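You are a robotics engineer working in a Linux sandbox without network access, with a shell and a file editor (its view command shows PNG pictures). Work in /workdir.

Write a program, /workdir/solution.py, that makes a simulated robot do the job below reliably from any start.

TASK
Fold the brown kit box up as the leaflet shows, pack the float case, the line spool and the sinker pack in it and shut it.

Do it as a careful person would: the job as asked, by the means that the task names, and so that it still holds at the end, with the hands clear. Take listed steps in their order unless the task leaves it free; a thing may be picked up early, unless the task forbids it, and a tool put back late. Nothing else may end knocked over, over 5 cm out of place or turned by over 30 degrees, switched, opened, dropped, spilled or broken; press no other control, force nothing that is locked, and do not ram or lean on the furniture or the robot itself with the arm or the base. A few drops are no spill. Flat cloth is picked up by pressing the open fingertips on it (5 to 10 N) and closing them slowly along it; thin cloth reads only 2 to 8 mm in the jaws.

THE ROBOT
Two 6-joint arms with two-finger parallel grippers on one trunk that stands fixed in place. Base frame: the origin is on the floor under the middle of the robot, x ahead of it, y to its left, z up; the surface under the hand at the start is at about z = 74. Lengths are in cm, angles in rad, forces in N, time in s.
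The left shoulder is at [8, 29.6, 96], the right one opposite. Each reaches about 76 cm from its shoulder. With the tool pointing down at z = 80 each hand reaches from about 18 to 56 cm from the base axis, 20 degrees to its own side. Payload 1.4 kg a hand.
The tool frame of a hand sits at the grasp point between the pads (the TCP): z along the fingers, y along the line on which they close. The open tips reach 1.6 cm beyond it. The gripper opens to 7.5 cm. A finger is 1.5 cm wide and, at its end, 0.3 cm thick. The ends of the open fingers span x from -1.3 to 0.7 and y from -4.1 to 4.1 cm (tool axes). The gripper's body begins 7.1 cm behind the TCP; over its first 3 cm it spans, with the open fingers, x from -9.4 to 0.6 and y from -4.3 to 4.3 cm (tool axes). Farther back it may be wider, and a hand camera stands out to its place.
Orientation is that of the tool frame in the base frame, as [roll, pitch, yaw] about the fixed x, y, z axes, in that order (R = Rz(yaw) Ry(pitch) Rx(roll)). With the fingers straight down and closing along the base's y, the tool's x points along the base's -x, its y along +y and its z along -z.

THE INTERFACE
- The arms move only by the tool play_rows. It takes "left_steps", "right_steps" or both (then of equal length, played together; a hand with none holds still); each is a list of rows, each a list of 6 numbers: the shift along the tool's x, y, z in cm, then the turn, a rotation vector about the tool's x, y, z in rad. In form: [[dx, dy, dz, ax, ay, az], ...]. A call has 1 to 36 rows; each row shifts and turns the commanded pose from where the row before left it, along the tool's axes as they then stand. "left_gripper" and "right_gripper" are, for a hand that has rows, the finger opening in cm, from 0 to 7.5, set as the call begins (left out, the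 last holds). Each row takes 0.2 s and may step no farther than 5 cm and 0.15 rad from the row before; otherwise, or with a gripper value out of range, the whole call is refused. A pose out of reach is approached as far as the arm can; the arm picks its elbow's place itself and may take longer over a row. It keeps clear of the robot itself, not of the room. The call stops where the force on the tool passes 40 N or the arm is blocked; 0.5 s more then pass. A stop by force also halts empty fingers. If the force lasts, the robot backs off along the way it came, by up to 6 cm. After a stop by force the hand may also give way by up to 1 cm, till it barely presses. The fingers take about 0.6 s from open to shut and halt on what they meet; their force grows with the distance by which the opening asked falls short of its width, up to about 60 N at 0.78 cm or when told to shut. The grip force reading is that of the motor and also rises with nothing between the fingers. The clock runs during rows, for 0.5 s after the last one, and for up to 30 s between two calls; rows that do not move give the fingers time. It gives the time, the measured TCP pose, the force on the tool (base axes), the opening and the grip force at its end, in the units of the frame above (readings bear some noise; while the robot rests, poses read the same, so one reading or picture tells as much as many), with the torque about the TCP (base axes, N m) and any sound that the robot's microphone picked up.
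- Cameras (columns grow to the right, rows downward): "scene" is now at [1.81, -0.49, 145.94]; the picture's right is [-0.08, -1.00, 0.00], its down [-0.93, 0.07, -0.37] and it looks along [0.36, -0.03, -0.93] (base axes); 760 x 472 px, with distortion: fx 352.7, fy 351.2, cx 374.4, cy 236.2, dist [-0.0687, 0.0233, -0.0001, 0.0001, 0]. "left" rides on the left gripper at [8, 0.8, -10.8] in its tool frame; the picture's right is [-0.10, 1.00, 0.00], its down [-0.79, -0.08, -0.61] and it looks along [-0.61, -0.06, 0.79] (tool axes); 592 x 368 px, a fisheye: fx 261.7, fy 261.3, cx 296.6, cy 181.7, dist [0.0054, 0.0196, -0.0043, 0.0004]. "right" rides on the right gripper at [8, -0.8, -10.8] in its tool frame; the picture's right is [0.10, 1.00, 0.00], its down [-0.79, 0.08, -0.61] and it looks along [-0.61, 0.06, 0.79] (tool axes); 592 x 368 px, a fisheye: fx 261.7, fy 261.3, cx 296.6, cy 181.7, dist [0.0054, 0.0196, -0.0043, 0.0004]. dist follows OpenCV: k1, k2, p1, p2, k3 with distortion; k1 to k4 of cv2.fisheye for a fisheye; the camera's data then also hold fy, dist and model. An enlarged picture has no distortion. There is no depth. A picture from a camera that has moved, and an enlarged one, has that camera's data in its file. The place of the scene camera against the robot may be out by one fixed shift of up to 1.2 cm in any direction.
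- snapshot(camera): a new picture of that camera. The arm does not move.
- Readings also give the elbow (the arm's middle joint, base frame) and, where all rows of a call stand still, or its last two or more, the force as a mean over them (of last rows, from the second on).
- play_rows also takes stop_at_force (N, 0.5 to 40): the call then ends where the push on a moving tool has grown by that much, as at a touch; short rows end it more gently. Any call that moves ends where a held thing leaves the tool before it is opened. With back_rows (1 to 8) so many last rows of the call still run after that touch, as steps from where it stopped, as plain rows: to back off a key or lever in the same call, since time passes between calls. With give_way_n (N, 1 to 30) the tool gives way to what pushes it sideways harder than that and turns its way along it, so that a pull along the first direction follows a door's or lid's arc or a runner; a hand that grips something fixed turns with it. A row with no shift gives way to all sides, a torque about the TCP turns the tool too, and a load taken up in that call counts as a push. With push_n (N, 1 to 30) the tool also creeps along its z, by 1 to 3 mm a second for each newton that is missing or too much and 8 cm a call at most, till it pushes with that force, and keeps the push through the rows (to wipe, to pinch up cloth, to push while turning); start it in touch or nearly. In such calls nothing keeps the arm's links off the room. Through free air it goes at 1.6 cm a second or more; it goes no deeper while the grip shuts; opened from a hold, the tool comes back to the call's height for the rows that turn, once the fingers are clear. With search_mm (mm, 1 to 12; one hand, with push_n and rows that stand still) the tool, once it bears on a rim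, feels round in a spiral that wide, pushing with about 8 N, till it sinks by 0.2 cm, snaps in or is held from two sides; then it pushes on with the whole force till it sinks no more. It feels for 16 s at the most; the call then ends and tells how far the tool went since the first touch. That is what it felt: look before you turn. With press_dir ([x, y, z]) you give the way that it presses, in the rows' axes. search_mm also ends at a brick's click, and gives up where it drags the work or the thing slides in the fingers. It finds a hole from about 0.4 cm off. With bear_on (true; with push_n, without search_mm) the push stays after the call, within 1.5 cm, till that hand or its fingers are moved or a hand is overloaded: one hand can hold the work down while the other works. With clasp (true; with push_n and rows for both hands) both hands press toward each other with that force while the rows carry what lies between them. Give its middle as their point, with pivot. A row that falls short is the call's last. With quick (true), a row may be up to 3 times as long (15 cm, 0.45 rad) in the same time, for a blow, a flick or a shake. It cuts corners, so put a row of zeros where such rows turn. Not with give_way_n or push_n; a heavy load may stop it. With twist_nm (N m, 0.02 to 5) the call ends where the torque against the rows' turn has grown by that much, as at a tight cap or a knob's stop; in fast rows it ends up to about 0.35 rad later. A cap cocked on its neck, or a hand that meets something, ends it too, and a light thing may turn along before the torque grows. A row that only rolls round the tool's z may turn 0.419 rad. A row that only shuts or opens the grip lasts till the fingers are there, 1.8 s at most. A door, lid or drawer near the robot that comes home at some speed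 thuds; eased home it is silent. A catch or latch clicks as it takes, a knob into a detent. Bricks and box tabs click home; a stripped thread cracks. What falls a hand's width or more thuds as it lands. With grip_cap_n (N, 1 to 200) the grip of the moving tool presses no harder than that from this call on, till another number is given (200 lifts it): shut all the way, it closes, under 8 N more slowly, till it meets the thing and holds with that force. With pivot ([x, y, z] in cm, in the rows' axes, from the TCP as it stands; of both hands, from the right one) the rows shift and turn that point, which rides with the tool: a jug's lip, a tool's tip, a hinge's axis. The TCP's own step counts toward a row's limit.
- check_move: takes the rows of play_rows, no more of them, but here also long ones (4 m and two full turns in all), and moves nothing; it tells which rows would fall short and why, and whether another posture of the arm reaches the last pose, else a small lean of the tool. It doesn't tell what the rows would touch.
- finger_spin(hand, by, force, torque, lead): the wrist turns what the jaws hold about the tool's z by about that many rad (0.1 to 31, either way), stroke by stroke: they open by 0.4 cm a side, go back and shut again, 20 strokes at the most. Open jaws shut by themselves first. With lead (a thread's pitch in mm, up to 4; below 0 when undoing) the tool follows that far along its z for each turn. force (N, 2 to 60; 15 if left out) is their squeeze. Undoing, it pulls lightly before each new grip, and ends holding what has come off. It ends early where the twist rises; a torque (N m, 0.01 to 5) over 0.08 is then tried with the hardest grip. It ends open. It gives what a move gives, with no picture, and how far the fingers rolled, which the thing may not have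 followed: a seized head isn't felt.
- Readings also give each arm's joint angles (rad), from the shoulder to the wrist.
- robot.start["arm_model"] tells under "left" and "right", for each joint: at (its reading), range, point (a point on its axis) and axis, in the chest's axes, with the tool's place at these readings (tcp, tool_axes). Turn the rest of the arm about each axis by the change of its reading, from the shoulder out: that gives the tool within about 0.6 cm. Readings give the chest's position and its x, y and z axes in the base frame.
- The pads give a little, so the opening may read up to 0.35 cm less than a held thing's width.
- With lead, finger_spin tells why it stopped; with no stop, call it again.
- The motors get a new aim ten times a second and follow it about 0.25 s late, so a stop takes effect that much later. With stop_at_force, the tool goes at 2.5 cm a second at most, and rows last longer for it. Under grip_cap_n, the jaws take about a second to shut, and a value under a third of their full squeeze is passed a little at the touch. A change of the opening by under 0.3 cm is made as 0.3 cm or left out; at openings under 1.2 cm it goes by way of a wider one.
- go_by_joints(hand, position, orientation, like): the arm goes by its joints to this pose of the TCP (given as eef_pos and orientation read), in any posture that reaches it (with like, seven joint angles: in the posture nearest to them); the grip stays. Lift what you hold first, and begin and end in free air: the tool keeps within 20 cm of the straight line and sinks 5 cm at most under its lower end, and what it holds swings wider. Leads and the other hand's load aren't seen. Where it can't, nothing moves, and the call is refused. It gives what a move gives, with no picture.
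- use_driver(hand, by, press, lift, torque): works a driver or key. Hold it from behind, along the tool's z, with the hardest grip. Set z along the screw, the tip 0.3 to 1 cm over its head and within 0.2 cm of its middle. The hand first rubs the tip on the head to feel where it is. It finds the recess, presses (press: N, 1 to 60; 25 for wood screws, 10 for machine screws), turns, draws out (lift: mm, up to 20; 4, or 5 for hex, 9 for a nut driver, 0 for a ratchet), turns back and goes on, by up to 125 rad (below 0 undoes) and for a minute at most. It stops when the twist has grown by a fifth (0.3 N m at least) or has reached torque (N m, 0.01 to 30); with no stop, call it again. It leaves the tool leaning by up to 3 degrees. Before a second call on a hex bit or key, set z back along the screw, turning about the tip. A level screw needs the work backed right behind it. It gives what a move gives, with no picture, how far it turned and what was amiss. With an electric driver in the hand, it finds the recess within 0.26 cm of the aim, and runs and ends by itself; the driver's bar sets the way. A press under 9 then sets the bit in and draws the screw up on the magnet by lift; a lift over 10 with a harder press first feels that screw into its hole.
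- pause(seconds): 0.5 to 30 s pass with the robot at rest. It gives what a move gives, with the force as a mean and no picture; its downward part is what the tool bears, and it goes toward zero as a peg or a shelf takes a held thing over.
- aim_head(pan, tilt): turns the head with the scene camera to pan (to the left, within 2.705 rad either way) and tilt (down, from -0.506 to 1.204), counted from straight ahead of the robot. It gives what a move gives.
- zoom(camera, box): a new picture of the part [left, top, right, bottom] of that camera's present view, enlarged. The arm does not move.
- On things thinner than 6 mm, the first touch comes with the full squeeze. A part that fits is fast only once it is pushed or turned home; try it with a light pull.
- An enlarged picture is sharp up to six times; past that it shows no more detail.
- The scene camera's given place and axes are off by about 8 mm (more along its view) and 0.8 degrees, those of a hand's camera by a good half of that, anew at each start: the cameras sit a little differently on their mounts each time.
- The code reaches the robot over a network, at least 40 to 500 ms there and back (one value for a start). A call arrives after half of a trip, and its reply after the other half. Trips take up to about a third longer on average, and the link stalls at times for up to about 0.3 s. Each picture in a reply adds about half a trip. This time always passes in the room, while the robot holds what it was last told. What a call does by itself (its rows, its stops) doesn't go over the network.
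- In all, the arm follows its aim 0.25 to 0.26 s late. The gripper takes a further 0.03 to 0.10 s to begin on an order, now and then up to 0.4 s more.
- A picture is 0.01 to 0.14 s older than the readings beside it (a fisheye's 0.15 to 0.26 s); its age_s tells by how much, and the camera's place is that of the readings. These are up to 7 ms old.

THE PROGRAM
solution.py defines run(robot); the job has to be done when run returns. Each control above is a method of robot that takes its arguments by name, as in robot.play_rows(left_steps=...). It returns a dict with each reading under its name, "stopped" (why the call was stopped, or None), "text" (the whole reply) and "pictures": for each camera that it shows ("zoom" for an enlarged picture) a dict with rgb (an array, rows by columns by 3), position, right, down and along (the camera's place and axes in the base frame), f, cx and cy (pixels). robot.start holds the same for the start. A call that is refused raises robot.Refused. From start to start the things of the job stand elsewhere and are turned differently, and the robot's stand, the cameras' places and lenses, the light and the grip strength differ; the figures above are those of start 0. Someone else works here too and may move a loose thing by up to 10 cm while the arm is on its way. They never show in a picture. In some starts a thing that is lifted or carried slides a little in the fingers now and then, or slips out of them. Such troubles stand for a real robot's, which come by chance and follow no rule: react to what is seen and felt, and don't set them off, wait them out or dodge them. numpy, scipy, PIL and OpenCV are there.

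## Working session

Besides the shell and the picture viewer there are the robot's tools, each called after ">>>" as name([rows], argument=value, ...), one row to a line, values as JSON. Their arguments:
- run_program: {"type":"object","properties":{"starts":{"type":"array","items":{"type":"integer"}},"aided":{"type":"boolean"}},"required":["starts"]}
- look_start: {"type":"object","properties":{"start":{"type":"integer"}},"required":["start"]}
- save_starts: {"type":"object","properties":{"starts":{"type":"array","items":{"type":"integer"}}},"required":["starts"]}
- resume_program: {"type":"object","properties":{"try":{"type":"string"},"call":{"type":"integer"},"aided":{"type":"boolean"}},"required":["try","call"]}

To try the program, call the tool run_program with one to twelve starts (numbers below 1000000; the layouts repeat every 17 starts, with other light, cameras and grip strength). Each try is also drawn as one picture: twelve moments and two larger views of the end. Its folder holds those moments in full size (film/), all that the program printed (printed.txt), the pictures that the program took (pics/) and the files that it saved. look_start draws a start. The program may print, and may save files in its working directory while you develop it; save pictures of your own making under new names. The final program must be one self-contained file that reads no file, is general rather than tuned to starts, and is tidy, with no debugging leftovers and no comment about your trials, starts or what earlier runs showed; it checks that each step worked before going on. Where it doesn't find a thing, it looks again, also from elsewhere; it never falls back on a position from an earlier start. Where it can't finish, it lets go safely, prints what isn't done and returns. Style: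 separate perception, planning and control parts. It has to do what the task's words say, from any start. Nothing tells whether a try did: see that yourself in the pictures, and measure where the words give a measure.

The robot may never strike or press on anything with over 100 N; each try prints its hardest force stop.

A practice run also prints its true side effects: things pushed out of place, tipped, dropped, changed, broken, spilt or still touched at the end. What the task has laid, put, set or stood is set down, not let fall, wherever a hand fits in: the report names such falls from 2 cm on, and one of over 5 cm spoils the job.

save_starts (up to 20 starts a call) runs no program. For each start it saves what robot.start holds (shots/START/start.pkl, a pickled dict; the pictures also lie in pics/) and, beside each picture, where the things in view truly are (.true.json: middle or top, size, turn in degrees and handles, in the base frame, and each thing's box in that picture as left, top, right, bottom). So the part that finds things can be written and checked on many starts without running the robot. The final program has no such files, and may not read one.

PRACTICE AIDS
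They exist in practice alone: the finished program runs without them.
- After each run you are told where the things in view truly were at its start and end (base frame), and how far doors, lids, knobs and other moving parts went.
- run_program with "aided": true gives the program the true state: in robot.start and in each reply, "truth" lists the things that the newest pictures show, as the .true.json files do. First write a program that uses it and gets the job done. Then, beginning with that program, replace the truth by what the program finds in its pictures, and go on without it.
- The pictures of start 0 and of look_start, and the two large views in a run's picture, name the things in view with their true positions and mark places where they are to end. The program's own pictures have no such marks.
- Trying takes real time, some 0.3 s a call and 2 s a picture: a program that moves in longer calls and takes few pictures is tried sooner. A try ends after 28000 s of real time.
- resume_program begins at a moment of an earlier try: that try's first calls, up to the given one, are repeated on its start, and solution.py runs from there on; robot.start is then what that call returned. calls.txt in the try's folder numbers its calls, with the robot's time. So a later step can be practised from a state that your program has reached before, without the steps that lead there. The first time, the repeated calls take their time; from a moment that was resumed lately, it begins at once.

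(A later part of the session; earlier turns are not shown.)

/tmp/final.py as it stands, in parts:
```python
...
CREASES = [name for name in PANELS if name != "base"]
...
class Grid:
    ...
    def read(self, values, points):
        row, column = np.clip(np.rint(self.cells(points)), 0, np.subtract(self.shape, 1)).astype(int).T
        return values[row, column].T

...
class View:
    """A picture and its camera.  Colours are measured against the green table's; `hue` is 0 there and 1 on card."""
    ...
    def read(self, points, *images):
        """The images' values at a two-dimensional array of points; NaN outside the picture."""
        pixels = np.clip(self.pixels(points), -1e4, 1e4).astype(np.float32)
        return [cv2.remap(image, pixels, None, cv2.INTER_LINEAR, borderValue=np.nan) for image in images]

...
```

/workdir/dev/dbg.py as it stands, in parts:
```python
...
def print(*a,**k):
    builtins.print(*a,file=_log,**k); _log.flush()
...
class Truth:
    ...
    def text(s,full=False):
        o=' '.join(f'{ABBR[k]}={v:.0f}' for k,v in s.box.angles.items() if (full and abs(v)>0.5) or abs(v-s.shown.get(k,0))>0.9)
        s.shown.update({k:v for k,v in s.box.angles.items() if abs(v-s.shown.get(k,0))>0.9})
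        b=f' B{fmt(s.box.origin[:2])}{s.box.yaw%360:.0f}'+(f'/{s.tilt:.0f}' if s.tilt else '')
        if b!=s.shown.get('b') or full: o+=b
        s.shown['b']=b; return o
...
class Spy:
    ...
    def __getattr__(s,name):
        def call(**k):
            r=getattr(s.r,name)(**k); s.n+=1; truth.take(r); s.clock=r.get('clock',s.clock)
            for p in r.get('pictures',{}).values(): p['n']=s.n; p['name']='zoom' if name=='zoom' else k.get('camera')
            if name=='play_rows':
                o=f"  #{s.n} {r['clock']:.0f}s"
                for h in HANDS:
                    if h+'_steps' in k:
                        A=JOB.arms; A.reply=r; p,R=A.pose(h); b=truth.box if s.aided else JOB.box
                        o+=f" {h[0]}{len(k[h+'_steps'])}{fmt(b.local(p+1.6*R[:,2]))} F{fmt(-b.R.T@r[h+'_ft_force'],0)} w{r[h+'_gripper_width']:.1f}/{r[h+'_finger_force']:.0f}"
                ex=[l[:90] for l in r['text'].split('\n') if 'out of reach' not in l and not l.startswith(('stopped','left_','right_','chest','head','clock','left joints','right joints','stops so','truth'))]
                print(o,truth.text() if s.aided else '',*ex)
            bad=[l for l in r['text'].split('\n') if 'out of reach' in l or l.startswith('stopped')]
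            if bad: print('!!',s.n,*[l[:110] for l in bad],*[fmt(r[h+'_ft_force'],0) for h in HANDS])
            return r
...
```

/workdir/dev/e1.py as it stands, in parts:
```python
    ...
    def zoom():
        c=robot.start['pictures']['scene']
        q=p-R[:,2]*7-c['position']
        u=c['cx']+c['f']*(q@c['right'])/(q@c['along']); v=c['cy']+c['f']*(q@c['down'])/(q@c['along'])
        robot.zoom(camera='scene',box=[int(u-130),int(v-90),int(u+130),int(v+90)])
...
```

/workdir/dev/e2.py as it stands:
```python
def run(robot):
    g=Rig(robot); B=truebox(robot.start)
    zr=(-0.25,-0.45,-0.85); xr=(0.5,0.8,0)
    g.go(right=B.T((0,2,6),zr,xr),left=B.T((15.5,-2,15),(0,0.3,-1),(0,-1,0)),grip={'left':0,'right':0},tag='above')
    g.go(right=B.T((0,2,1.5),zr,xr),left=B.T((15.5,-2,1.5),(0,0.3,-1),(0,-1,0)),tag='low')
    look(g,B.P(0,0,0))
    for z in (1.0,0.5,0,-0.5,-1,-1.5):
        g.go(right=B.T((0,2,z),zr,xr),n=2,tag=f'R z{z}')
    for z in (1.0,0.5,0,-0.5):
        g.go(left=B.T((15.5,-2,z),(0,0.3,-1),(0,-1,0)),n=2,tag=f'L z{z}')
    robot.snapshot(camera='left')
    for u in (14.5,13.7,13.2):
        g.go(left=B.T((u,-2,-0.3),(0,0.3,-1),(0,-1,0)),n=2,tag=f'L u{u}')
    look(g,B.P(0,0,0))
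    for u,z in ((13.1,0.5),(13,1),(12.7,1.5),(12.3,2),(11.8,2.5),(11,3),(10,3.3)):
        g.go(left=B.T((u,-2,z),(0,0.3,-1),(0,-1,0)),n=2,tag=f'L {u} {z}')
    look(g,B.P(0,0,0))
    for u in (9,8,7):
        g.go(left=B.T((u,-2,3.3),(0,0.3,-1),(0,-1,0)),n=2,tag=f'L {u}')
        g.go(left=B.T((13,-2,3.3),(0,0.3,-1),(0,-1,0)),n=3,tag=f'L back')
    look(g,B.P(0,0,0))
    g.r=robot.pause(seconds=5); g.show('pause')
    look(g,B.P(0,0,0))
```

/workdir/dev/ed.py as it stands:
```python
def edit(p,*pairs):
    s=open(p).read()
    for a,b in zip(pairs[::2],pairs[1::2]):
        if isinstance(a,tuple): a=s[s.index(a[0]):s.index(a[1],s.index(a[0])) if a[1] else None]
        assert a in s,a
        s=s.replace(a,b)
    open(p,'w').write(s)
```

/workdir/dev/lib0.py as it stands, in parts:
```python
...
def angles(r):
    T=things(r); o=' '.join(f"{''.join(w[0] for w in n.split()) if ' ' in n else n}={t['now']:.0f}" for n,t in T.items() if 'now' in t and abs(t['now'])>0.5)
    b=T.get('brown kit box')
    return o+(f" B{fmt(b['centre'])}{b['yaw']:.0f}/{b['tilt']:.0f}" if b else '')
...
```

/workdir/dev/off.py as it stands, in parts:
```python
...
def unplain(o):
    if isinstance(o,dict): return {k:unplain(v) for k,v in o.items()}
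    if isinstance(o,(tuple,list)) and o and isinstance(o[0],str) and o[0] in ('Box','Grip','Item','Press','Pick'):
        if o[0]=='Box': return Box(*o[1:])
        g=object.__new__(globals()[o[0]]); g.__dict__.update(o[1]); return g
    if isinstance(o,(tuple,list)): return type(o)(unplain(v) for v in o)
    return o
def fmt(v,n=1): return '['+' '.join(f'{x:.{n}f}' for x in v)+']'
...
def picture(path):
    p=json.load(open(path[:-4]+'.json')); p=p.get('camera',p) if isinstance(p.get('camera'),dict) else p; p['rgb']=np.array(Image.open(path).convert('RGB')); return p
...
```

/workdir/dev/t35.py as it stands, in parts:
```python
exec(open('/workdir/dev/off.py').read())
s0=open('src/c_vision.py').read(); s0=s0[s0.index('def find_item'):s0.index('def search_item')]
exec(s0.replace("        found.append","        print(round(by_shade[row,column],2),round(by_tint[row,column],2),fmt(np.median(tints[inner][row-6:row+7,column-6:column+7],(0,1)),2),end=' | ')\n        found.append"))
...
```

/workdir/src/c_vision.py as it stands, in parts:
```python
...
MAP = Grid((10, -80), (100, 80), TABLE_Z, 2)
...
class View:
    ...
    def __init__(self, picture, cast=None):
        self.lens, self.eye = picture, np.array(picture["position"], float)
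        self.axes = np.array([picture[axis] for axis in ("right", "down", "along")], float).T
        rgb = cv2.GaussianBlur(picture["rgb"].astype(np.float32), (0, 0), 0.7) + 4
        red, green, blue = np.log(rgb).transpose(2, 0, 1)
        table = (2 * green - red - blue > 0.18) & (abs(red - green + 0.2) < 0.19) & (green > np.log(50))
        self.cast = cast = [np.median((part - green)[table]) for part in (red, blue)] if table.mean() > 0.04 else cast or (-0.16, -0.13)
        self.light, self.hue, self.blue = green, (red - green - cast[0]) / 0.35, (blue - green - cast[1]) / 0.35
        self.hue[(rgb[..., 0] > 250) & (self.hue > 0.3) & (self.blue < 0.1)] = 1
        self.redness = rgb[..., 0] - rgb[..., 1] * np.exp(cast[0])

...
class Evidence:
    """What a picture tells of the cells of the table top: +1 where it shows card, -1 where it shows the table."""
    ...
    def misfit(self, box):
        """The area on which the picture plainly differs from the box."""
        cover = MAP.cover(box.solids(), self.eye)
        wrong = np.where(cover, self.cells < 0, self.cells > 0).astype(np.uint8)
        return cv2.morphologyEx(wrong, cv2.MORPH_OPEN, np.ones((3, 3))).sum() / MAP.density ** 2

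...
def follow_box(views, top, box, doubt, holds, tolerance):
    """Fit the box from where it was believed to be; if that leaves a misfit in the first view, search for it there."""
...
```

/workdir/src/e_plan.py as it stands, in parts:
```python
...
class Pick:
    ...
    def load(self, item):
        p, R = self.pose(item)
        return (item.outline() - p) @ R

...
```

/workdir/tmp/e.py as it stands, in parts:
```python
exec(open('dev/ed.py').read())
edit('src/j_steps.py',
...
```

View /workdir/runs/084_start201/film.png

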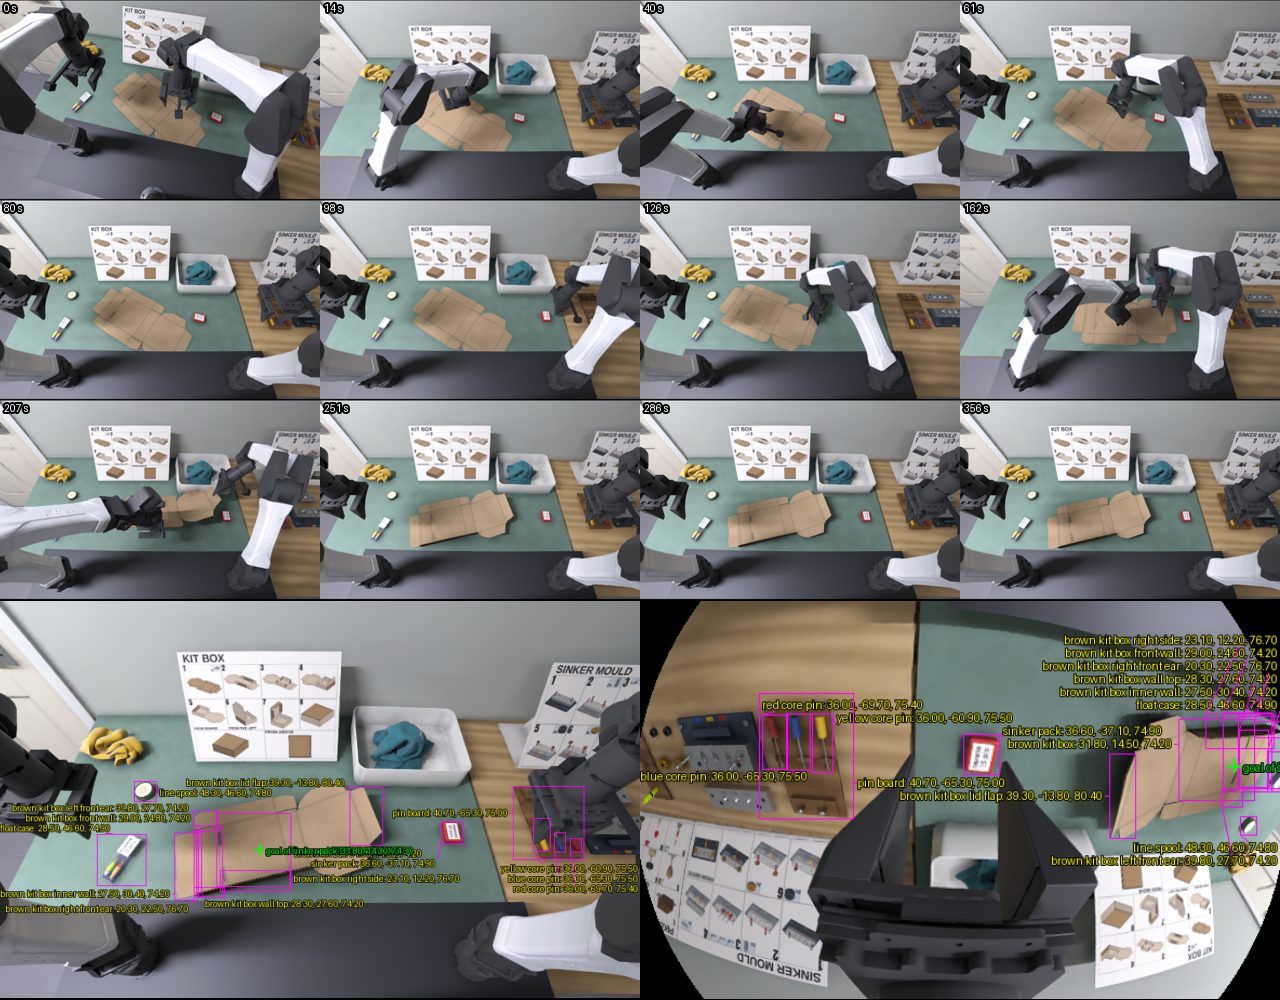

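View /workdir/runs/084_start200/film.png

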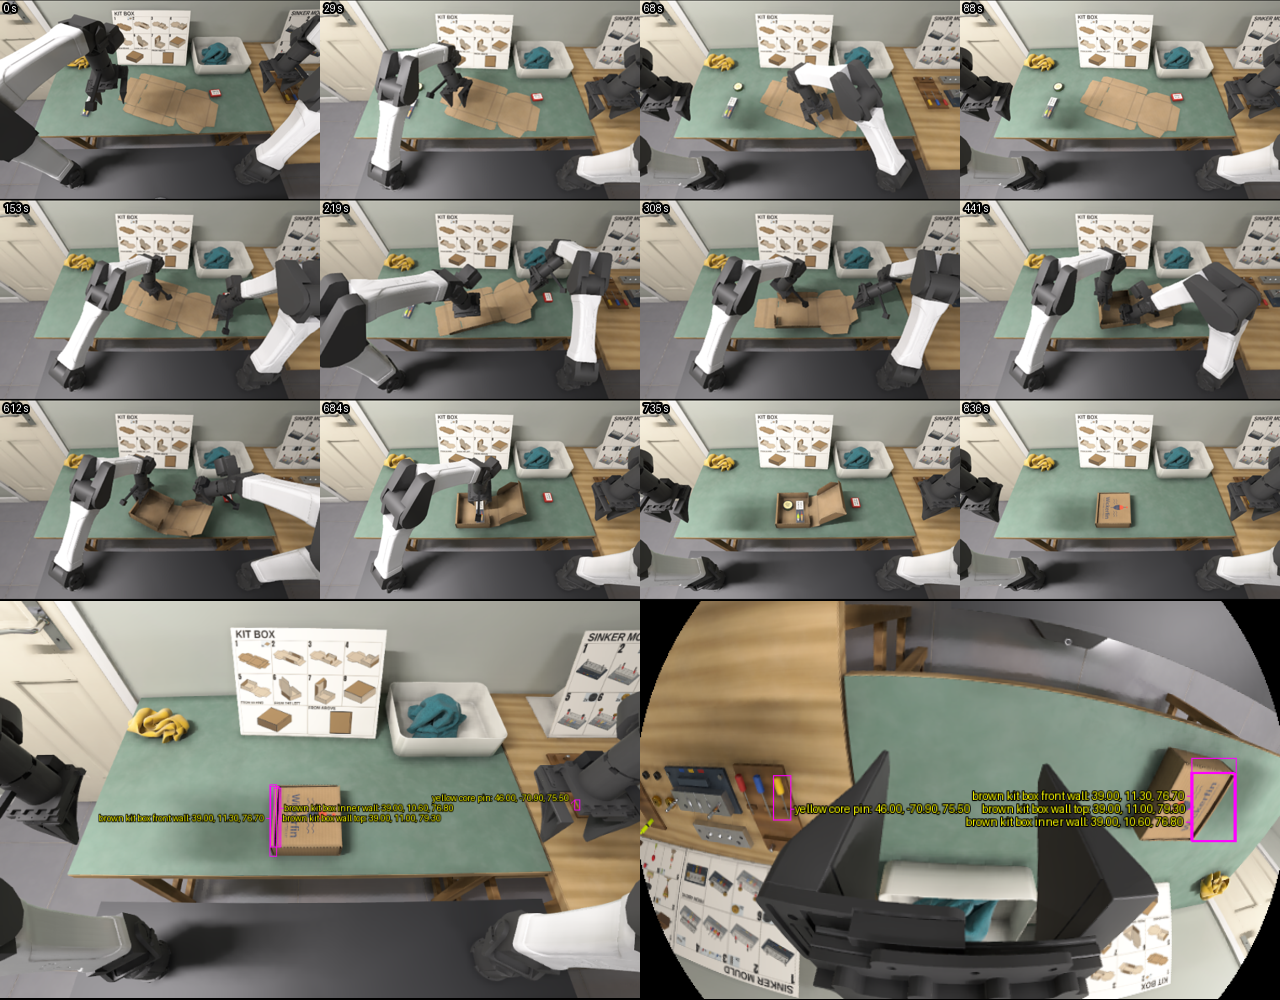

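```bash
cd /workdir && ls runs/084_start201 runs/084_start201/pics | tail -80 | tr '\n' ' '; echo; awk '{printf "%s:%s:%s ", $1,$2,$4}' runs/084_start201/calls.txt | sed 's/play_rows/p/g; s/snapshot/s/g'; cat dev/b.sh; cat dev/dbg.py | head -120
```

```text
139_right.json 139_right.png 148_zoom.json 148_zoom.png 149_left.json 149_left.png 150_right.json 150_right.png 161_zoom.json 161_zoom.png 162_left.json 162_left.png 163_right.json 163_right.png 168_zoom.json 168_zoom.png 169_left.json 169_left.png 170_right.json 170_right.png 179_zoom.json 179_zoom.png 180_left.json 180_left.png 181_right.json 181_right.png 182_scene.json 182_scene.png 184_zoom.json 184_zoom.png 185_left.json 185_left.png 186_right.json 186_right.png 194_zoom.json 194_zoom.png 195_left.json 195_left.png 196_right.json 196_right.png 205_zoom.json 205_zoom.png 206_left.json 206_left.png 207_right.json 207_right.png 208_scene.json 208_scene.png 210_zoom.json 210_zoom.png 211_left.json 211_left.png 212_right.json 212_right.png 220_zoom.json 220_zoom.png 221_left.json 221_left.png 222_right.json 222_right.png 230_zoom.json 230_zoom.png 231_left.json 231_left.png 232_right.json 232_right.png 233_scene.json 233_scene.png 235_zoom.json 235_zoom.png 236_left.json 236_left.png 237_right.json 237_right.png 245_zoom.json 245_zoom.png 246_left.json 246_left.png 247_right.json 247_right.png 
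1:1.6:p 2:5.1:p 3:6.3:aim_head 4:6.4:s 5:6.8:s 6:7.3:zoom 7:7.5:zoom 8:7.9:zoom 9:8.1:zoom 10:14.3:p 11:14.4:s 12:17.8:p 13:17.9:s 14:21.7:p 15:21.8:s 16:24.9:p 17:25.0:s 18:29.6:p 19:29.7:s 20:34.8:p 21:34.9:s 22:40.0:p 23:40.1:s 24:45.5:p 25:51.9:p 26:52.0:s 27:55.4:p 28:55.4:s 29:60.8:p 30:60.9:s 31:63.7:p 32:63.8:s 33:67.6:p 34:67.7:s 35:70.3:p 36:70.4:s 37:73.3:p 38:73.4:s 39:78.4:p 40:78.5:zoom 41:80.1:s 42:80.3:s 43:86.6:p 44:86.7:s 45:88.8:p 46:90.8:p 47:92.2:p 48:97.0:p 49:98.0:p 50:98.8:p 51:98.9:zoom 52:99.0:s 53:99.2:s 54:100.1:p 55:101.3:p 56:103.4:p 57:103.5:zoom 58:103.7:s 59:103.8:s 60:104.1:s 61:104.6:zoom 62:119.5:p 63:119.6:zoom 64:119.8:s 65:119.9:s 66:125.9:p 67:127.3:p 68:127.4:zoom 69:127.6:s 70:127.7:s 71:132.5:p 72:132.6:zoom 73:132.8:s 74:132.9:s 75:139.2:p 76:140.6:p 77:140.7:zoom 78:140.8:s 79:140.9:s 80:144.0:p 81:144.1:zoom 82:144.2:s 83:144.4:s 84:150.7:p 85:152.1:p 86:152.2:zoom 87:152.3:s 88:152.4:s 89:154.6:p 90:162.3:p 91:162.4:zoom 92:162.6:s 93:162.7:s 94:164.5:p 95:166.1:p 96:168.7:p 97:168.8:zoom 98:169.0:s 99:171.5:p 100:173.1:p 101:174.7:p 102:175.7:p 103:177.7:p 104:181.7:p 105:184.3:p 106:185.3:p 107:186.6:p 108:186.6:zoom 109:186.8:s 110:186.9:s 111:194.7:p 112:194.8:zoom 113:194.9:s 114:195.1:s 115:196.8:p 116:198.2:p 117:199.0:p 118:200.4:p 119:201.7:p 120:203.5:p 121:206.8:p 122:206.9:zoom 123:207.1:s 124:207.2:s 125:209.0:p 126:210.4:p 127:211.2:p 128:215.1:p 129:222.7:pause 130:225.3:p 131:226.3:p 132:227.7:p 133:229.1:p 134:229.2:zoom 135:229.3:s 136:229.5:s 137:232.4:p 138:234.2:p 139:236.9:p 140:237.0:zoom 141:237.2:s 142:237.3:s 143:239.5:p 144:240.3:p 145:241.5:p 146:242.7:p 147:243.9:p 148:248.8:p 149:251.5:p 150:251.6:zoom 151:251.7:s 152:251.8:s 153:252.1:s 154:257.4:p 155:257.5:zoom 156:257.7:s 157:257.8:s 158:259.6:p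 159:261.0:p 160:261.8:p 161:264.0:p 162:265.8:p 163:270.7:p 164:270.8:zoom 165:270.9:s 166:271.1:s 167:273.4:p 168:274.2:p 169:275.6:p 170:276.6:p 171:277.8:p 172:282.3:p 173:285.1:p 174:285.2:zoom 175:285.4:s 176:285.5:s 177:285.7:s 178:291.9:p 179:291.9:zoom 180:292.1:s 181:292.2:s 182:294.0:p 183:295.4:p 184:296.2:p 185:298.2:p 186:300.0:p 187:304.9:p 188:305.0:zoom 189:305.1:s 190:305.3:s 191:307.5:p 192:308.3:p 193:309.5:p 194:310.9:p 195:312.1:p 196:316.5:p 197:319.4:p 198:319.5:zoom 199:319.6:s 200:319.8:s 201:320.0:s 202:326.7:p 203:326.8:zoom 204:326.9:s 205:327.1:s 206:328.8:p 207:330.2:p 208:331.0:p 209:333.5:p 210:335.3:p 211:340.2:p 212:340.2:zoom 213:340.4:s 214:340.5:s 215:342.8:p 216:343.6:p 217:344.8:p 218:346.7:p 219:348.1:p 220:352.5:p 221:355.8:p #!/bin/bash
# b.sh [experiment|-] [run call]
cd /workdir
python3 - "$2" "$3" > tmp/state.py <<'P'
import sys,pickle,glob
if sys.argv[1]:
    d=glob.glob('runs/'+sys.argv[1]+'*')[0]; n=int(sys.argv[2])
    print('STATE =',repr((n,pickle.load(open(d+'/states.pkl','rb'))[n])))
else: print('STATE = None')
P
X="$1"; [ -z "$X" -o "$X" = "-" ] && X=/dev/null
cat src/[a-z]_*.py tmp/state.py dev/dbg.py "$X" > solution.py; python3 -c "import ast;ast.parse(open('solution.py').read())"

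# ---- development only
import builtins, pickle, zlib, sys, time
np.set_printoptions(precision=2, suppress=True, linewidth=200)
_log=open('log.txt','w')
def print(*a,**k):
    builtins.print(*a,file=_log,**k); _log.flush()
def fmt(v,n=1): return '['+' '.join(f'{x:.{n}f}' for x in v)+']'
TRUE={'right side':'side+','left side':'side-','right front ear':'front ear+','left front ear':'front ear-','right back ear':'back ear+','left back ear':'back ear-',
 'front wall':'front','wall top':'top','inner wall':'inner','back wall':'back','lid':'lid','lid flap':'flap','right lid wing':'wing+','left lid wing':'wing-'}
ABBR={'side+':'s+','side-':'s-','front ear+':'fe+','front ear-':'fe-','back ear+':'be+','back ear-':'be-','front':'F','top':'T','inner':'I','back':'B','lid':'L','flap':'fl','wing+':'w+','wing-':'w-'}
class Truth:
    def __init__(s): s.box=Box.on_table(0,0,0); s.tilt=0; s.items={}; s.shown={}
    def take(s,r):
        for t in r.get('truth',[]):
            n=t['name'].replace('brown kit box ','')
            if n in TRUE: s.box.angles[TRUE[n]]=t['now']
            elif n=='brown kit box': s.box=Box.on_table(*t['centre'][:2],t['yaw'],s.box.angles); s.tilt=t['tilt']; s.z=t['centre'][2]
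            else: s.items[n]=t
        P=[];Q=[]; flat=Box((0,0,0),np.eye(3),s.box.angles)
        for t in r.get('truth',[]):
            n=t['name'].replace('brown kit box ','')
            if n in TRUE and PANELS[TRUE[n]][0] in ('base','side+','side-'):
                P.append(flat.on_panel(TRUE[n],*PANELS[TRUE[n]][1])); Q.append(t['pivot'])
            elif n=='brown kit box': P.append(vec(0,0,.15)); Q.append(t['centre'])
        if len(P)>3:
            P=np.array(P);Q=np.array(Q,float); R=Rotation.align_vectors(Q-Q.mean(0),P-P.mean(0))[0].as_matrix()
            o=Q.mean(0)-R@P.mean(0)
            s.box=Box(o,R,s.box.angles) if s.tilt>0.7 or o[2]>74.15 else Box.on_table(*o[:2],Box(o,R).yaw,s.box.angles)
        else: s.box=Box(s.box.origin,s.box.R,s.box.angles)
        seen={TRUE.get(t['name'].replace('brown kit box ','')):t for t in r.get('truth',[])}
        piv={k:seen[k]['pivot'] for k in ('lid','flap','wing+','wing-') if k in seen}
        hid=[k for k in ('back','lid') if k not in seen]
        if piv and hid:
            def f(x):
                b=s.box.folded(dict(zip(hid,x)))
                return np.r_[np.concatenate([(s.box.R.T@(b.on_panel(k,*PANELS[k][1])-p))[1:] for k,p in piv.items() if k in('lid','flap')]+[[]]),(x-x0)/300]
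            x0=np.array([s.box.angles[k] for k in hid]); s.box=s.box.folded(dict(zip(hid,least_squares(f,x0).x)))
    def text(s,full=False):
        o=' '.join(f'{ABBR[k]}={v:.0f}' for k,v in s.box.angles.items() if (full and abs(v)>0.5) or abs(v-s.shown.get(k,0))>0.9)
        s.shown.update({k:v for k,v in s.box.angles.items() if abs(v-s.shown.get(k,0))>0.9})
        b=f' B{fmt(s.box.origin[:2])}{s.box.yaw%360:.0f}'+(f'/{s.tilt:.0f}' if s.tilt else '')
        if b!=s.shown.get('b') or full: o+=b
        s.shown['b']=b; return o
truth=Truth()
class Spy:
    """wraps the robot: logs each call"""
    def __init__(s,robot):
        s.r=robot; s.start=dict(robot.start); s.Refused=robot.Refused; s.n=0; s.clock=0; truth.take(s.start); s.aided='truth' in s.start
        if STATE: s.start.update(STATE_START); s.n=STATE[0]
    def __getattr__(s,name):
        def call(**k):
            r=getattr(s.r,name)(**k); s.n+=1; truth.take(r); s.clock=r.get('clock',s.clock)
            for p in r.get('pictures',{}).values(): p['n']=s.n; p['name']='zoom' if name=='zoom' else k.get('camera')
            if name=='play_rows':
                o=f"  #{s.n} {r['clock']:.0f}s"
                for h in HANDS:
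                    if h+'_steps' in k:
                        A=JOB.arms; A.reply=r; p,R=A.pose(h); b=truth.box if s.aided else JOB.box
                        o+=f" {h[0]}{len(k[h+'_steps'])}{fmt(b.local(p+1.6*R[:,2]))} F{fmt(-b.R.T@r[h+'_ft_force'],0)} w{r[h+'_gripper_width']:.1f}/{r[h+'_finger_force']:.0f}"
                ex=[l[:90] for l in r['text'].split('\n') if 'out of reach' not in l and not l.startswith(('stopped','left_','right_','chest','head','clock','left joints','right joints','stops so','truth'))]
                print(o,truth.text() if s.aided else '',*ex)
            bad=[l for l in r['text'].split('\n') if 'out of reach' in l or l.startswith('stopped')]
            if bad: print('!!',s.n,*[l[:110] for l in bad],*[fmt(r[h+'_ft_force'],0) for h in HANDS])
            return r
        return call
def bs(b): return f'({b.origin[0]:.1f},{b.origin[1]:.1f},{b.yaw%360:.0f})'
def angles(b): return ' '.join(f'{ABBR[k]}={v:.0f}' for k,v in b.angles.items() if abs(v)>2)
def plain(o):
    if isinstance(o,Box): return ('Box',o.origin,o.R,dict(o.angles))
    if isinstance(o,(Grip,Item,Press,Pick)): return (type(o).__name__,dict(o.__dict__))
    if isinstance(o,View): return ('View',{k:v for k,v in o.lens.items() if k!='rgb'},o.eye,o.axes,o.cast)
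    if isinstance(o,dict): return {k:plain(v) for k,v in o.items()}
    if isinstance(o,(list,tuple)): return type(o)(plain(v) for v in o)
    return o
def unplain(o):
    if isinstance(o,dict): return {k:unplain(v) for k,v in o.items()}
    if isinstance(o,tuple) and o and isinstance(o[0],str):
        if o[0]=='Box': return Box(*o[1:])
        g=object.__new__(globals()[o[0]]); g.__dict__.update(o[1]); return g
    return o
SAVED={}; LOOKS=[]
def save_state(J,step):
    A=J.arms
    SAVED[A.robot.n]=zlib.compress(pickle.dumps(plain(dict(aim=A.aim,sent=A.sent,heading=A.heading,box=None if J.box is NO_BOX else J.box,grips=J.grips,angles=truth.box.angles,
        cal={h:A.calibration[h].errors for h in HANDS},items=J.room.items,top=np.packbits(J.room.table.inside>0),press=J.press,packed=J.packed,loads=J.room.loads,
        casts=J.eyes.casts,scene=J.eyes.scene_error,step=step,clicks=A.clicks,reply={k:v for k,v in A.reply.items() if k not in ('pictures','truth','arm_model')},
        start={k:v for k,v in A.robot.start.items() if k not in ('pictures','truth')}))))
    pickle.dump(SAVED,open('states.pkl','wb'))
def restore(J,S):
    A=J.arms; A.reply=S['reply']
    A.recalibrate({h:Calibration(A.models[h],S['cal'][h]) for h in HANDS})
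    A.aim,A.sent,A.heading,J.box=S['aim'],S['sent'],S['heading'],S['box'] or NO_BOX; J.grips.update(S['grips'])
    J.room.table=Table(np.unpackbits(S['top'])[:MAP.shape[0]*MAP.shape[1]].reshape(MAP.shape)>0); J.room.items=S['items']; J.room.loads=S['loads']
    J.press,J.packed,J.eyes.casts,J.eyes.scene_error=S['press'],S['packed'],S['casts'],S['scene']
    truth.box.angles.update(S['angles']); A.clicks=S.get('clicks',2*(S['step']>10)); J.packed={k:(*v,0)[:3] for k,v in J.packed.items()}
S0=unplain(pickle.loads(zlib.decompress(STATE[1]))) if STATE else None
STATE_START=S0 and S0['start']
def box_error(b,t):
    d=t.local(b.origin); w=np.degrees(rotvec(t.R.T@b.R))
    return f'{fmt(d)}{fmt(w,0)} '+' '.join(f'{ABBR[k]}{b.angles[k]-t.angles[k]:+.0f}' for k in CREASES if abs(b.angles[k]-t.angles[k])>3.5)
_follow=follow_box
def follow_box(views,top,box,doubt,holds,tolerance):
    R=JOB.arms.robot; t=Box(truth.box.origin,truth.box.R,truth.box.angles)
    LOOKS.append(plain(dict(n=R.n,views=views,box=box,doubt=doubt,holds=holds,truth=t if R.aided else None,top=np.packbits(top))))
    pickle.dump(LOOKS,open('looks.pkl','wb'))
    b=_follow(views,top,box,doubt,holds,tolerance); m=Evidence(views[0][0],top).misfit(b)
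    print(f' look #{R.n} mis{m:.0f}',*(['err',box_error(b,t),'| prior',box_error(box,t)[:30]] if R.aided else [bs(b),'moved',box_error(b,box)]))
    return b
_note=Seeing.note_item
def note_item(J,view,score,item,*a):
    ok=_note(J,view,score,item,*a); t=truth.items.get(item.name); it=J.room.items.get(item.name)
    print(f'  item #{J.arms.robot.n} {item.name[:6]} {score:.2f} {ok}',*([fmt(it.centre[:2]),f'{it.yaw:.0f}'] if ok else []),*(['true',fmt(t['centre']),t['yaw']] if t else [])); return ok
Seeing.note_item=note_item
_calibrate=calibrate
def calibrate(kin,sightings,box):
    r=_calibrate(kin,sightings,box); pickle.dump(plain((sightings,box,truth.box)),open('cal.pkl','wb'))
    print(' cal misfits',fmt(r[2]),'err',box_error(r[1],truth.box),*[fmt(np.degrees(r[0][h].zeros)) for h in HANDS]); return r
_attempt=attempt
def attempt(J,step,**k):
```

```bash
cd /workdir && python3 - <<'E'
from PIL import Image
import glob
d='runs/084_start201/pics/'
fs=sorted(glob.glob(d+'*zoom.png'))
print([f.split('/')[-1] for f in fs])
sel=fs[-12:]
ims=[Image.open(f).convert('RGB') for f in sel]
W=420;H=300
M=Image.new('RGB',(W*4,H*3))
from PIL import ImageDraw
for i,(f,im) in enumerate(zip(sel,ims)):
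    im.thumbnail((W,H)); ImageDraw.Draw(im).text((3,3),f.split('/')[-1],fill='yellow'); M.paste(im,((i%4)*W,(i//4)*H))
M.save('tmp/m201.png')
E
sed -n 120,200p dev/dbg.py; cat dev/off.py
```

```text
['007_zoom.png', '008_zoom.png', '009_zoom.png', '010_zoom.png', '052_zoom.png', '066_zoom.png', '073_zoom.png', '077_zoom.png', '080_zoom.png', '086_zoom.png', '090_zoom.png', '097_zoom.png', '101_zoom.png', '107_zoom.png', '113_zoom.png', '119_zoom.png', '132_zoom.png', '137_zoom.png', '148_zoom.png', '161_zoom.png', '168_zoom.png', '179_zoom.png', '184_zoom.png', '194_zoom.png', '205_zoom.png', '210_zoom.png', '220_zoom.png', '230_zoom.png', '235_zoom.png', '245_zoom.png']
def attempt(J,step,**k):
    i=J.todo.index(step); save_state(J,i); t0=time.process_time()
    print(f'== {i} {J.names[i]} #{J.arms.robot.n} {J.arms.robot.clock:.0f}s',bs(J.box),*([truth.text(True)] if J.arms.robot.aided else [angles(J.box)]))
    if i>=STOP_AT: raise SystemError('stop')
    return _attempt(J,step,**k)
_Job=Job; STOP_AT=99
class Job(_Job):
    def __init__(J,robot):
        global JOB
        super().__init__(robot); JOB=J
        if S0: restore(J,S0); J.eyes.view('scene')
    def steps(J):
        s=super().steps(); J.names,J.todo=[a for a,_ in s],[b for _,b in s]
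        return s[S0['step']:] if S0 else s
    def let_go(J):
        if not (sys.exc_info()[0] is SystemError): super().let_go()
_run=run
def run(robot):
    try: _run(Spy(robot))
    except Exception:
        import traceback; print(*[l.strip()[:110] for l in traceback.format_exc().split('\n')[-40:] if l.startswith('  File') or not l.startswith(' ')][-7:],sep='\n')
    print('END',JOB.arms.robot.n,f'{JOB.arms.robot.clock:.0f}s cpu {time.process_time():.0f}',truth.text(True))
# offline import of the library
import glob,pickle,sys,json,time
src=''.join(open(f).read() for f in sorted(glob.glob('/workdir/src/[a-z]_*.py')))
exec(compile(src,'src','exec'))
np.set_printoptions(precision=2, suppress=True, linewidth=200)
def start(n): return pickle.load(open(f'/workdir/shots/{n}/start.pkl','rb'))
class Fake:
    def __init__(s,n): s.start=start(n)
def things(n): return {t['name']:t for f in glob.glob(f'/workdir/shots/{n}/pics/*.true.json') for t in json.load(open(f))['things']}
TOPS=pickle.load(open('/workdir/dev/tops.pkl','rb'))
for n,(m,dx,dy) in {3:(5,0,0),13:(6,-2,0),14:(2,-4,0),15:(7,0,5),16:(7,0,10)}.items(): TOPS.setdefault(n,np.roll(TOPS[m],(2*dx,2*dy),(0,1)))
def setup(n):
    T=things(n); b=T['brown kit box']; A=Arms(Fake(n))
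    room=Room(A.kinematics,Table(TOPS[n])); room.items={k:Item(k,*T[k]['centre'][:2],T[k]['yaw']) for k in Item.SIZES}
    return A,room,Box.on_table(*b['centre'][:2],b['yaw'])
def bs(b): return f'({b.origin[0]:.0f},{b.origin[1]:.0f},{b.yaw%360:.0f})'
def unplain(o):
    if isinstance(o,dict): return {k:unplain(v) for k,v in o.items()}
    if isinstance(o,(tuple,list)) and o and isinstance(o[0],str) and o[0] in ('Box','Grip','Item','Press','Pick'):
        if o[0]=='Box': return Box(*o[1:])
        g=object.__new__(globals()[o[0]]); g.__dict__.update(o[1]); return g
    if isinstance(o,(tuple,list)): return type(o)(unplain(v) for v in o)
    return o
def fmt(v,n=1): return '['+' '.join(f'{x:.{n}f}' for x in v)+']'
def rundir(tag): return glob.glob('/workdir/runs/'+tag)[0]
import zlib
def load_state(tag,n=None,step=None):
    A={k:unplain(pickle.loads(zlib.decompress(v))) for k,v in pickle.load(open(rundir(tag)+'/states.pkl','rb')).items()}
    S=A[n] if n is not None else [s for s in A.values() if s['step']==step][0]
    class R: start=S['start']
    J=Job(R); a=J.arms; a.reply=S['reply']; a.recalibrate({h:Calibration(a.models[h],S['cal'][h]) for h in HANDS})
    a.aim,a.sent,J.box=S['aim'],S['sent'],S['box']; J.grips.update(S['grips']); J.press,J.packed=S['press'],S['packed']
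    J.room.table=Table(np.unpackbits(S['top'])[:MAP.shape[0]*MAP.shape[1]].reshape(MAP.shape)>0); J.room.items=S['items']; J.S=S
    return J
def why(room,box,st,beside=None):
    centres,radii=st.balls; near=centres[:-7]; r=radii[:-7]; f=box.distance(near[:18],st.touching)-r[:18]
    o={'room':st.room,'plate':st.from_plate().min(),'table':(near[18:,2]-TABLE_Z-r[18:]).min(),'boxF':f.min(),'boxH':(box.distance(near[18:])-r[18:]).min(),
       'leaf':(room.table.clearance(near)-r).min(),'items':min([(i.distance(near)-r).min() for i in room.items.values()]+[99])}
    if beside is not None:
        c,q=beside.balls; o['arm']=(np.linalg.norm(centres[:,None]-c,axis=2)-radii[:,None]-q).min()
    return ' '.join(f'{k}={v:.2f}' for k,v in o.items() if v<(0.25 if k=='room' else 5 if k=='arm' else 2))
from PIL import Image
def picture(path):
    p=json.load(open(path[:-4]+'.json')); p=p.get('camera',p) if isinstance(p.get('camera'),dict) else p; p['rgb']=np.array(Image.open(path).convert('RGB')); return p
def calibrated(J,path):
    p=picture(path); v=View(p); h=path[:-4].split('_')[-1]
    if h in ('scene','zoom'): return v.moved(*J.S['scene'])
    p0=json.load(open(path.rsplit('/',1)[0]+f'/000_{h}.json')); s=J.S['start']; t0=vec(*s[h+'_eef_pos']); R0=Rotation.from_euler('xyz',s[h+'_orientation']).as_matrix()
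    A0=np.array([p0[a] for a in ('right','down','along')]).T; R=Rotation.from_matrix(v.axes@np.linalg.inv(A0)@R0).as_matrix(); t=v.eye-R@R0.T@(vec(*p0['position'])-t0)
    return v.moved(*J.arms.calibration[h].view((t,R),J.arms.models[h].solve((t,R))[0]))
```

View /workdir/tmp/m201.png

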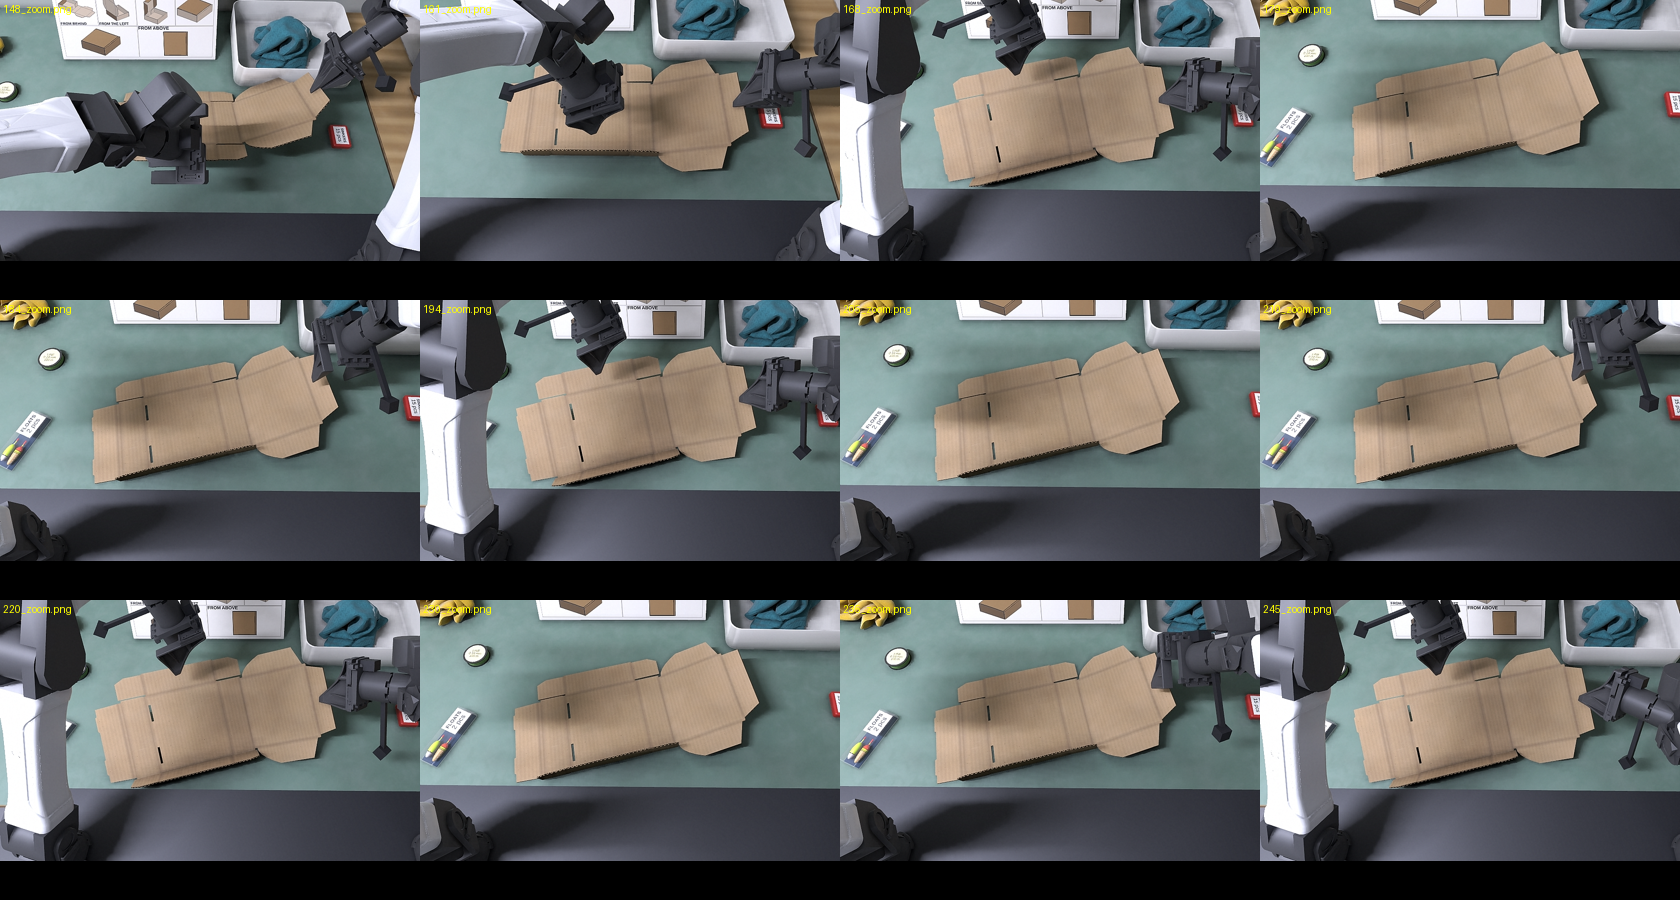

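```bash
cd /workdir && python3 - <<'E'
exec(open('/workdir/dev/off.py').read())
out=[]
for n in (161,168,179,194):
    p=picture(f'runs/084_start201/pics/{n}_zoom.png'); v=View(p)
    lit=v.light>np.log(30); table=lit&(abs(v.hue+0.1)<0.38)&(abs(v.blue)<0.45); card=lit&(abs(v.hue-1.2)<0.5)&(abs(v.blue+0.6)<0.7)
    im=p['rgb'].copy(); im[table]=(0,160,0); im[card]=(255,120,0)
    print(n,v.cast,im.shape)
    out.append(cv2.resize(im,(640,400)))
Image.fromarray(np.vstack([np.hstack(out[:2]),np.hstack(out[2:])])).save('tmp/m201b.png')
E
```

```text
161 [np.float32(-0.1899972), np.float32(-0.012811661)] (473, 760, 3)
168 [np.float32(-0.19188404), np.float32(-0.012628078)] (473, 760, 3)
179 [np.float32(-0.19117069), np.float32(-0.015755653)] (473, 760, 3)
194 [np.float32(-0.19148469), np.float32(-0.012437105)] (473, 760, 3)
```

View /workdir/tmp/m201b.png

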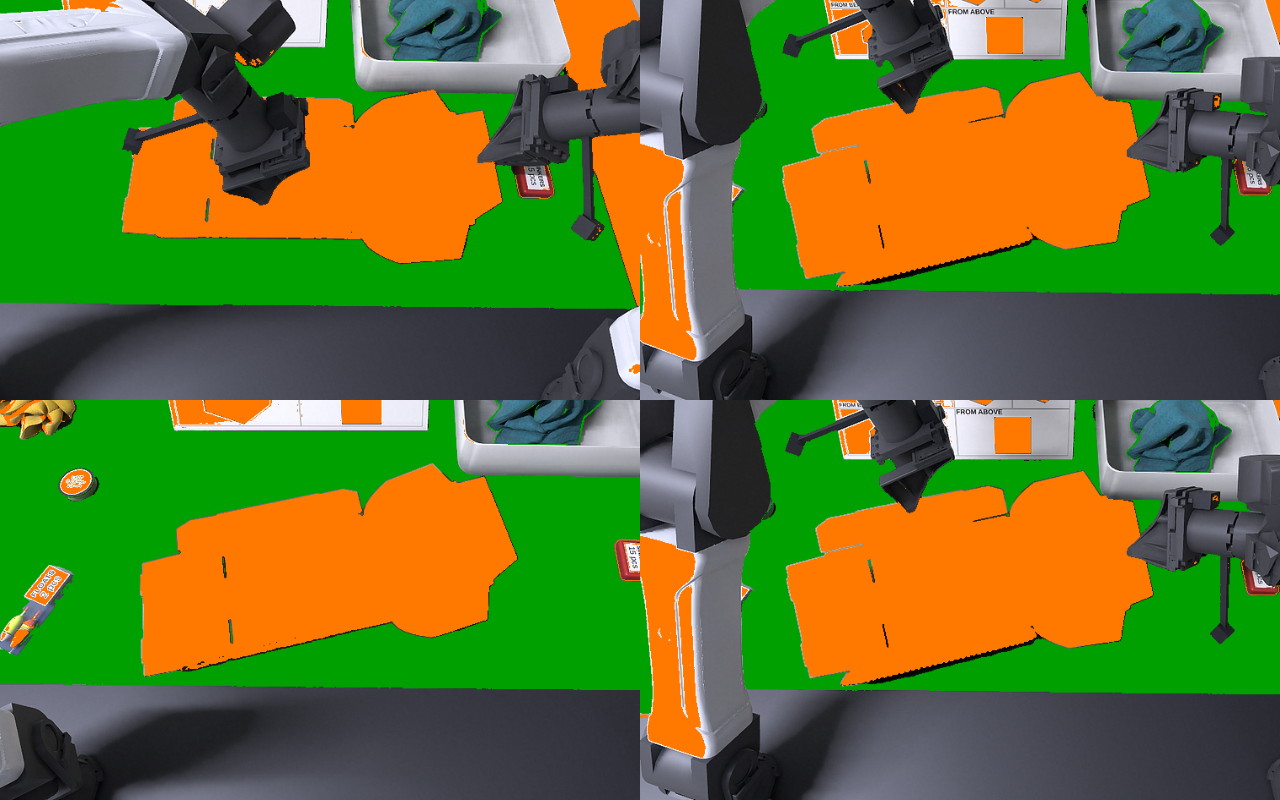

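```bash
cd /workdir && grep -l "looks.pkl" dev/*.py; f=$(grep -l "looks.pkl" dev/t*.py | sort -V | tail -1); echo $f; cat $f; ls runs/*/looks.pkl | wc -l; du -sh runs; ls runs/08[0-3]*/pics | wc -l
```

```text
dev/dbg.py

87
1.5G	runs
2933
```

```bash
cd /workdir && ls runs | awk -F_ '{print $1}' | uniq -c | tail -20 | tr '\n' ' '; ls runs/083_start102/pics | head -20 | tr '\n' ' '; cat runs/083_start102/pics/010_zoom.json | head -c 700; python3 - <<'E'
exec(open('/workdir/dev/off.py').read())
L=pickle.load(open('runs/083_start102/looks.pkl','rb'))
print(len(L),L[0].keys()); print(L[0]['views'][0][0][1])
E
```

```text
      1 063       3 064       1 065       1 066       6 067       6 068       1 069       7 070       1 071       1 072       1 073       8 074       1 075       1 076      10 077       1 080      12 081       1 082      10 083      10 084 000_left.json 000_left.png 000_right.json 000_right.png 000_scene.json 000_scene.png 005_scene.json 005_scene.png 006_scene.json 006_scene.png 007_zoom.json 007_zoom.png 008_zoom.json 008_zoom.png 009_zoom.json 009_zoom.png 010_zoom.json 010_zoom.png 013_left.json 013_left.png {"position": [3.35, 0.0, 147.16], "right": [0.0007, -1.0, 0.0], "down": [-0.8563, -0.0006, -0.5164], "along": [0.5164, 0.0004, -0.8563], "f": 676.4, "cx": 423.5, "cy": 98.7, "age_s": 0.071}38 dict_keys(['n', 'views', 'box', 'doubt', 'holds', 'truth', 'top'])
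{'position': array([  3.35,   0.01, 147.16]), 'right': array([ 0., -1.,  0.]), 'down': array([-0.86, -0.  , -0.52]), 'along': array([ 0.52,  0.  , -0.86]), 'f': 563.1, 'cx': 424.4, 'cy': 105.1, 'age_s': 0.08, 'n': 44, 'name': 'zoom'}
```

```bash
cd /workdir && python3 - <<'E'
exec(open('dev/ed.py').read())
edit('src/c_vision.py',
'''        self.hue[(rgb[..., 0] > 250) & (self.hue > 0.3) & (self.blue < 0.1)] = 1
''','''        clipped, white = rgb[..., 0] > 250, rgb.min(2) > 245      # washed-out pixels do not follow the cast
        self.hue[clipped & (self.hue > 0.3) & (self.blue < 0.1)] = 1
        self.hue[white], self.blue[white] = 0.5, 0.4
''')
E
cat > dev/t58.py <<'E'
# regression of the looks: old and new colour rule
exec(open('/workdir/dev/off.py').read())
old={}
exec(''.join(open(f).read() for f in sorted(glob.glob('/workdir/old/src_084/[a-z]_*.py'))),old)
def key(p): return (round(p['position'][0],2),round(p['position'][1],2),round(p['position'][2],2),round(p['cx'],1),round(p['age_s'],3))
for d in sorted(sum((glob.glob('/workdir/runs/'+t) for t in sys.argv[1:]),[])):
    pics={}
    for f in glob.glob(d+'/pics/*.json'):
        if 'true' in f: continue
        try: pics[key(json.load(open(f)))]=f[:-5]+'.png'
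        except Exception: pass
    n=0; diffs=[]; worst=[0,0]; miss=0
    for L in pickle.load(open(d+'/looks.pkl','rb')):
        try: raw=[(picture(pics[key(v[0][1])]),v) for v in L['views']]
        except KeyError: miss+=1; continue
        top=np.unpackbits(L['top'])[:MAP.shape[0]*MAP.shape[1]].reshape(MAP.shape)>0
        out=[]
        for V in (old['View'],View):
            views=[]
            for p,v in raw:
                w=V(p,v[0][4]); w.eye,w.axes=v[0][2],v[0][3]; views.append((w,*v[1:]))
            try:
                b=follow_box(views,top,unplain(L['box']),L['doubt'],unplain(L['holds']),14); out.append((b,Evidence(views[0][0],top).misfit(b)))
            except Trouble: out.append((None,99))
        n+=1; worst=[max(a,o[1]) for a,o in zip(worst,out)]
        if out[0][0] and out[1][0]:
            dd=np.linalg.norm(out[0][0].origin-out[1][0].origin); da=max(abs(out[0][0].angles[k]-out[1][0].angles[k]) for k in CREASES)
            if dd>0.1 or da>2: diffs.append((L['n'],round(dd,2),round(da,1)))
    print(d[-12:],n,miss,'cast',fmt(views[0][0].cast,2),'worst misfit old/new',worst,diffs,flush=True)
E
(OMP_NUM_THREADS=1 python3 dev/t58.py '081*' '083_start10*' > tmp/r1.txt 2>&1 & OMP_NUM_THREADS=1 python3 dev/t58.py '077*' '083_start11*' > tmp/r2.txt 2>&1; wait); cat tmp/r1.txt tmp/r2.txt | cut -c1-200
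```

```text
Traceback (most recent call last):
  File "/workdir/dev/t58.py", line 29, in <module>
    print(d[-12:],n,miss,'cast',fmt(views[0][0].cast,2),'worst misfit old/new',worst,diffs,flush=True)
                                    ^^^^^
NameError: name 'views' is not defined. Did you mean: 'View'?
Traceback (most recent call last):
  File "/workdir/dev/t58.py", line 29, in <module>
    print(d[-12:],n,miss,'cast',fmt(views[0][0].cast,2),'worst misfit old/new',worst,diffs,flush=True)
                                    ^^^^^
NameError: name 'views' is not defined. Did you mean: 'View'?
```

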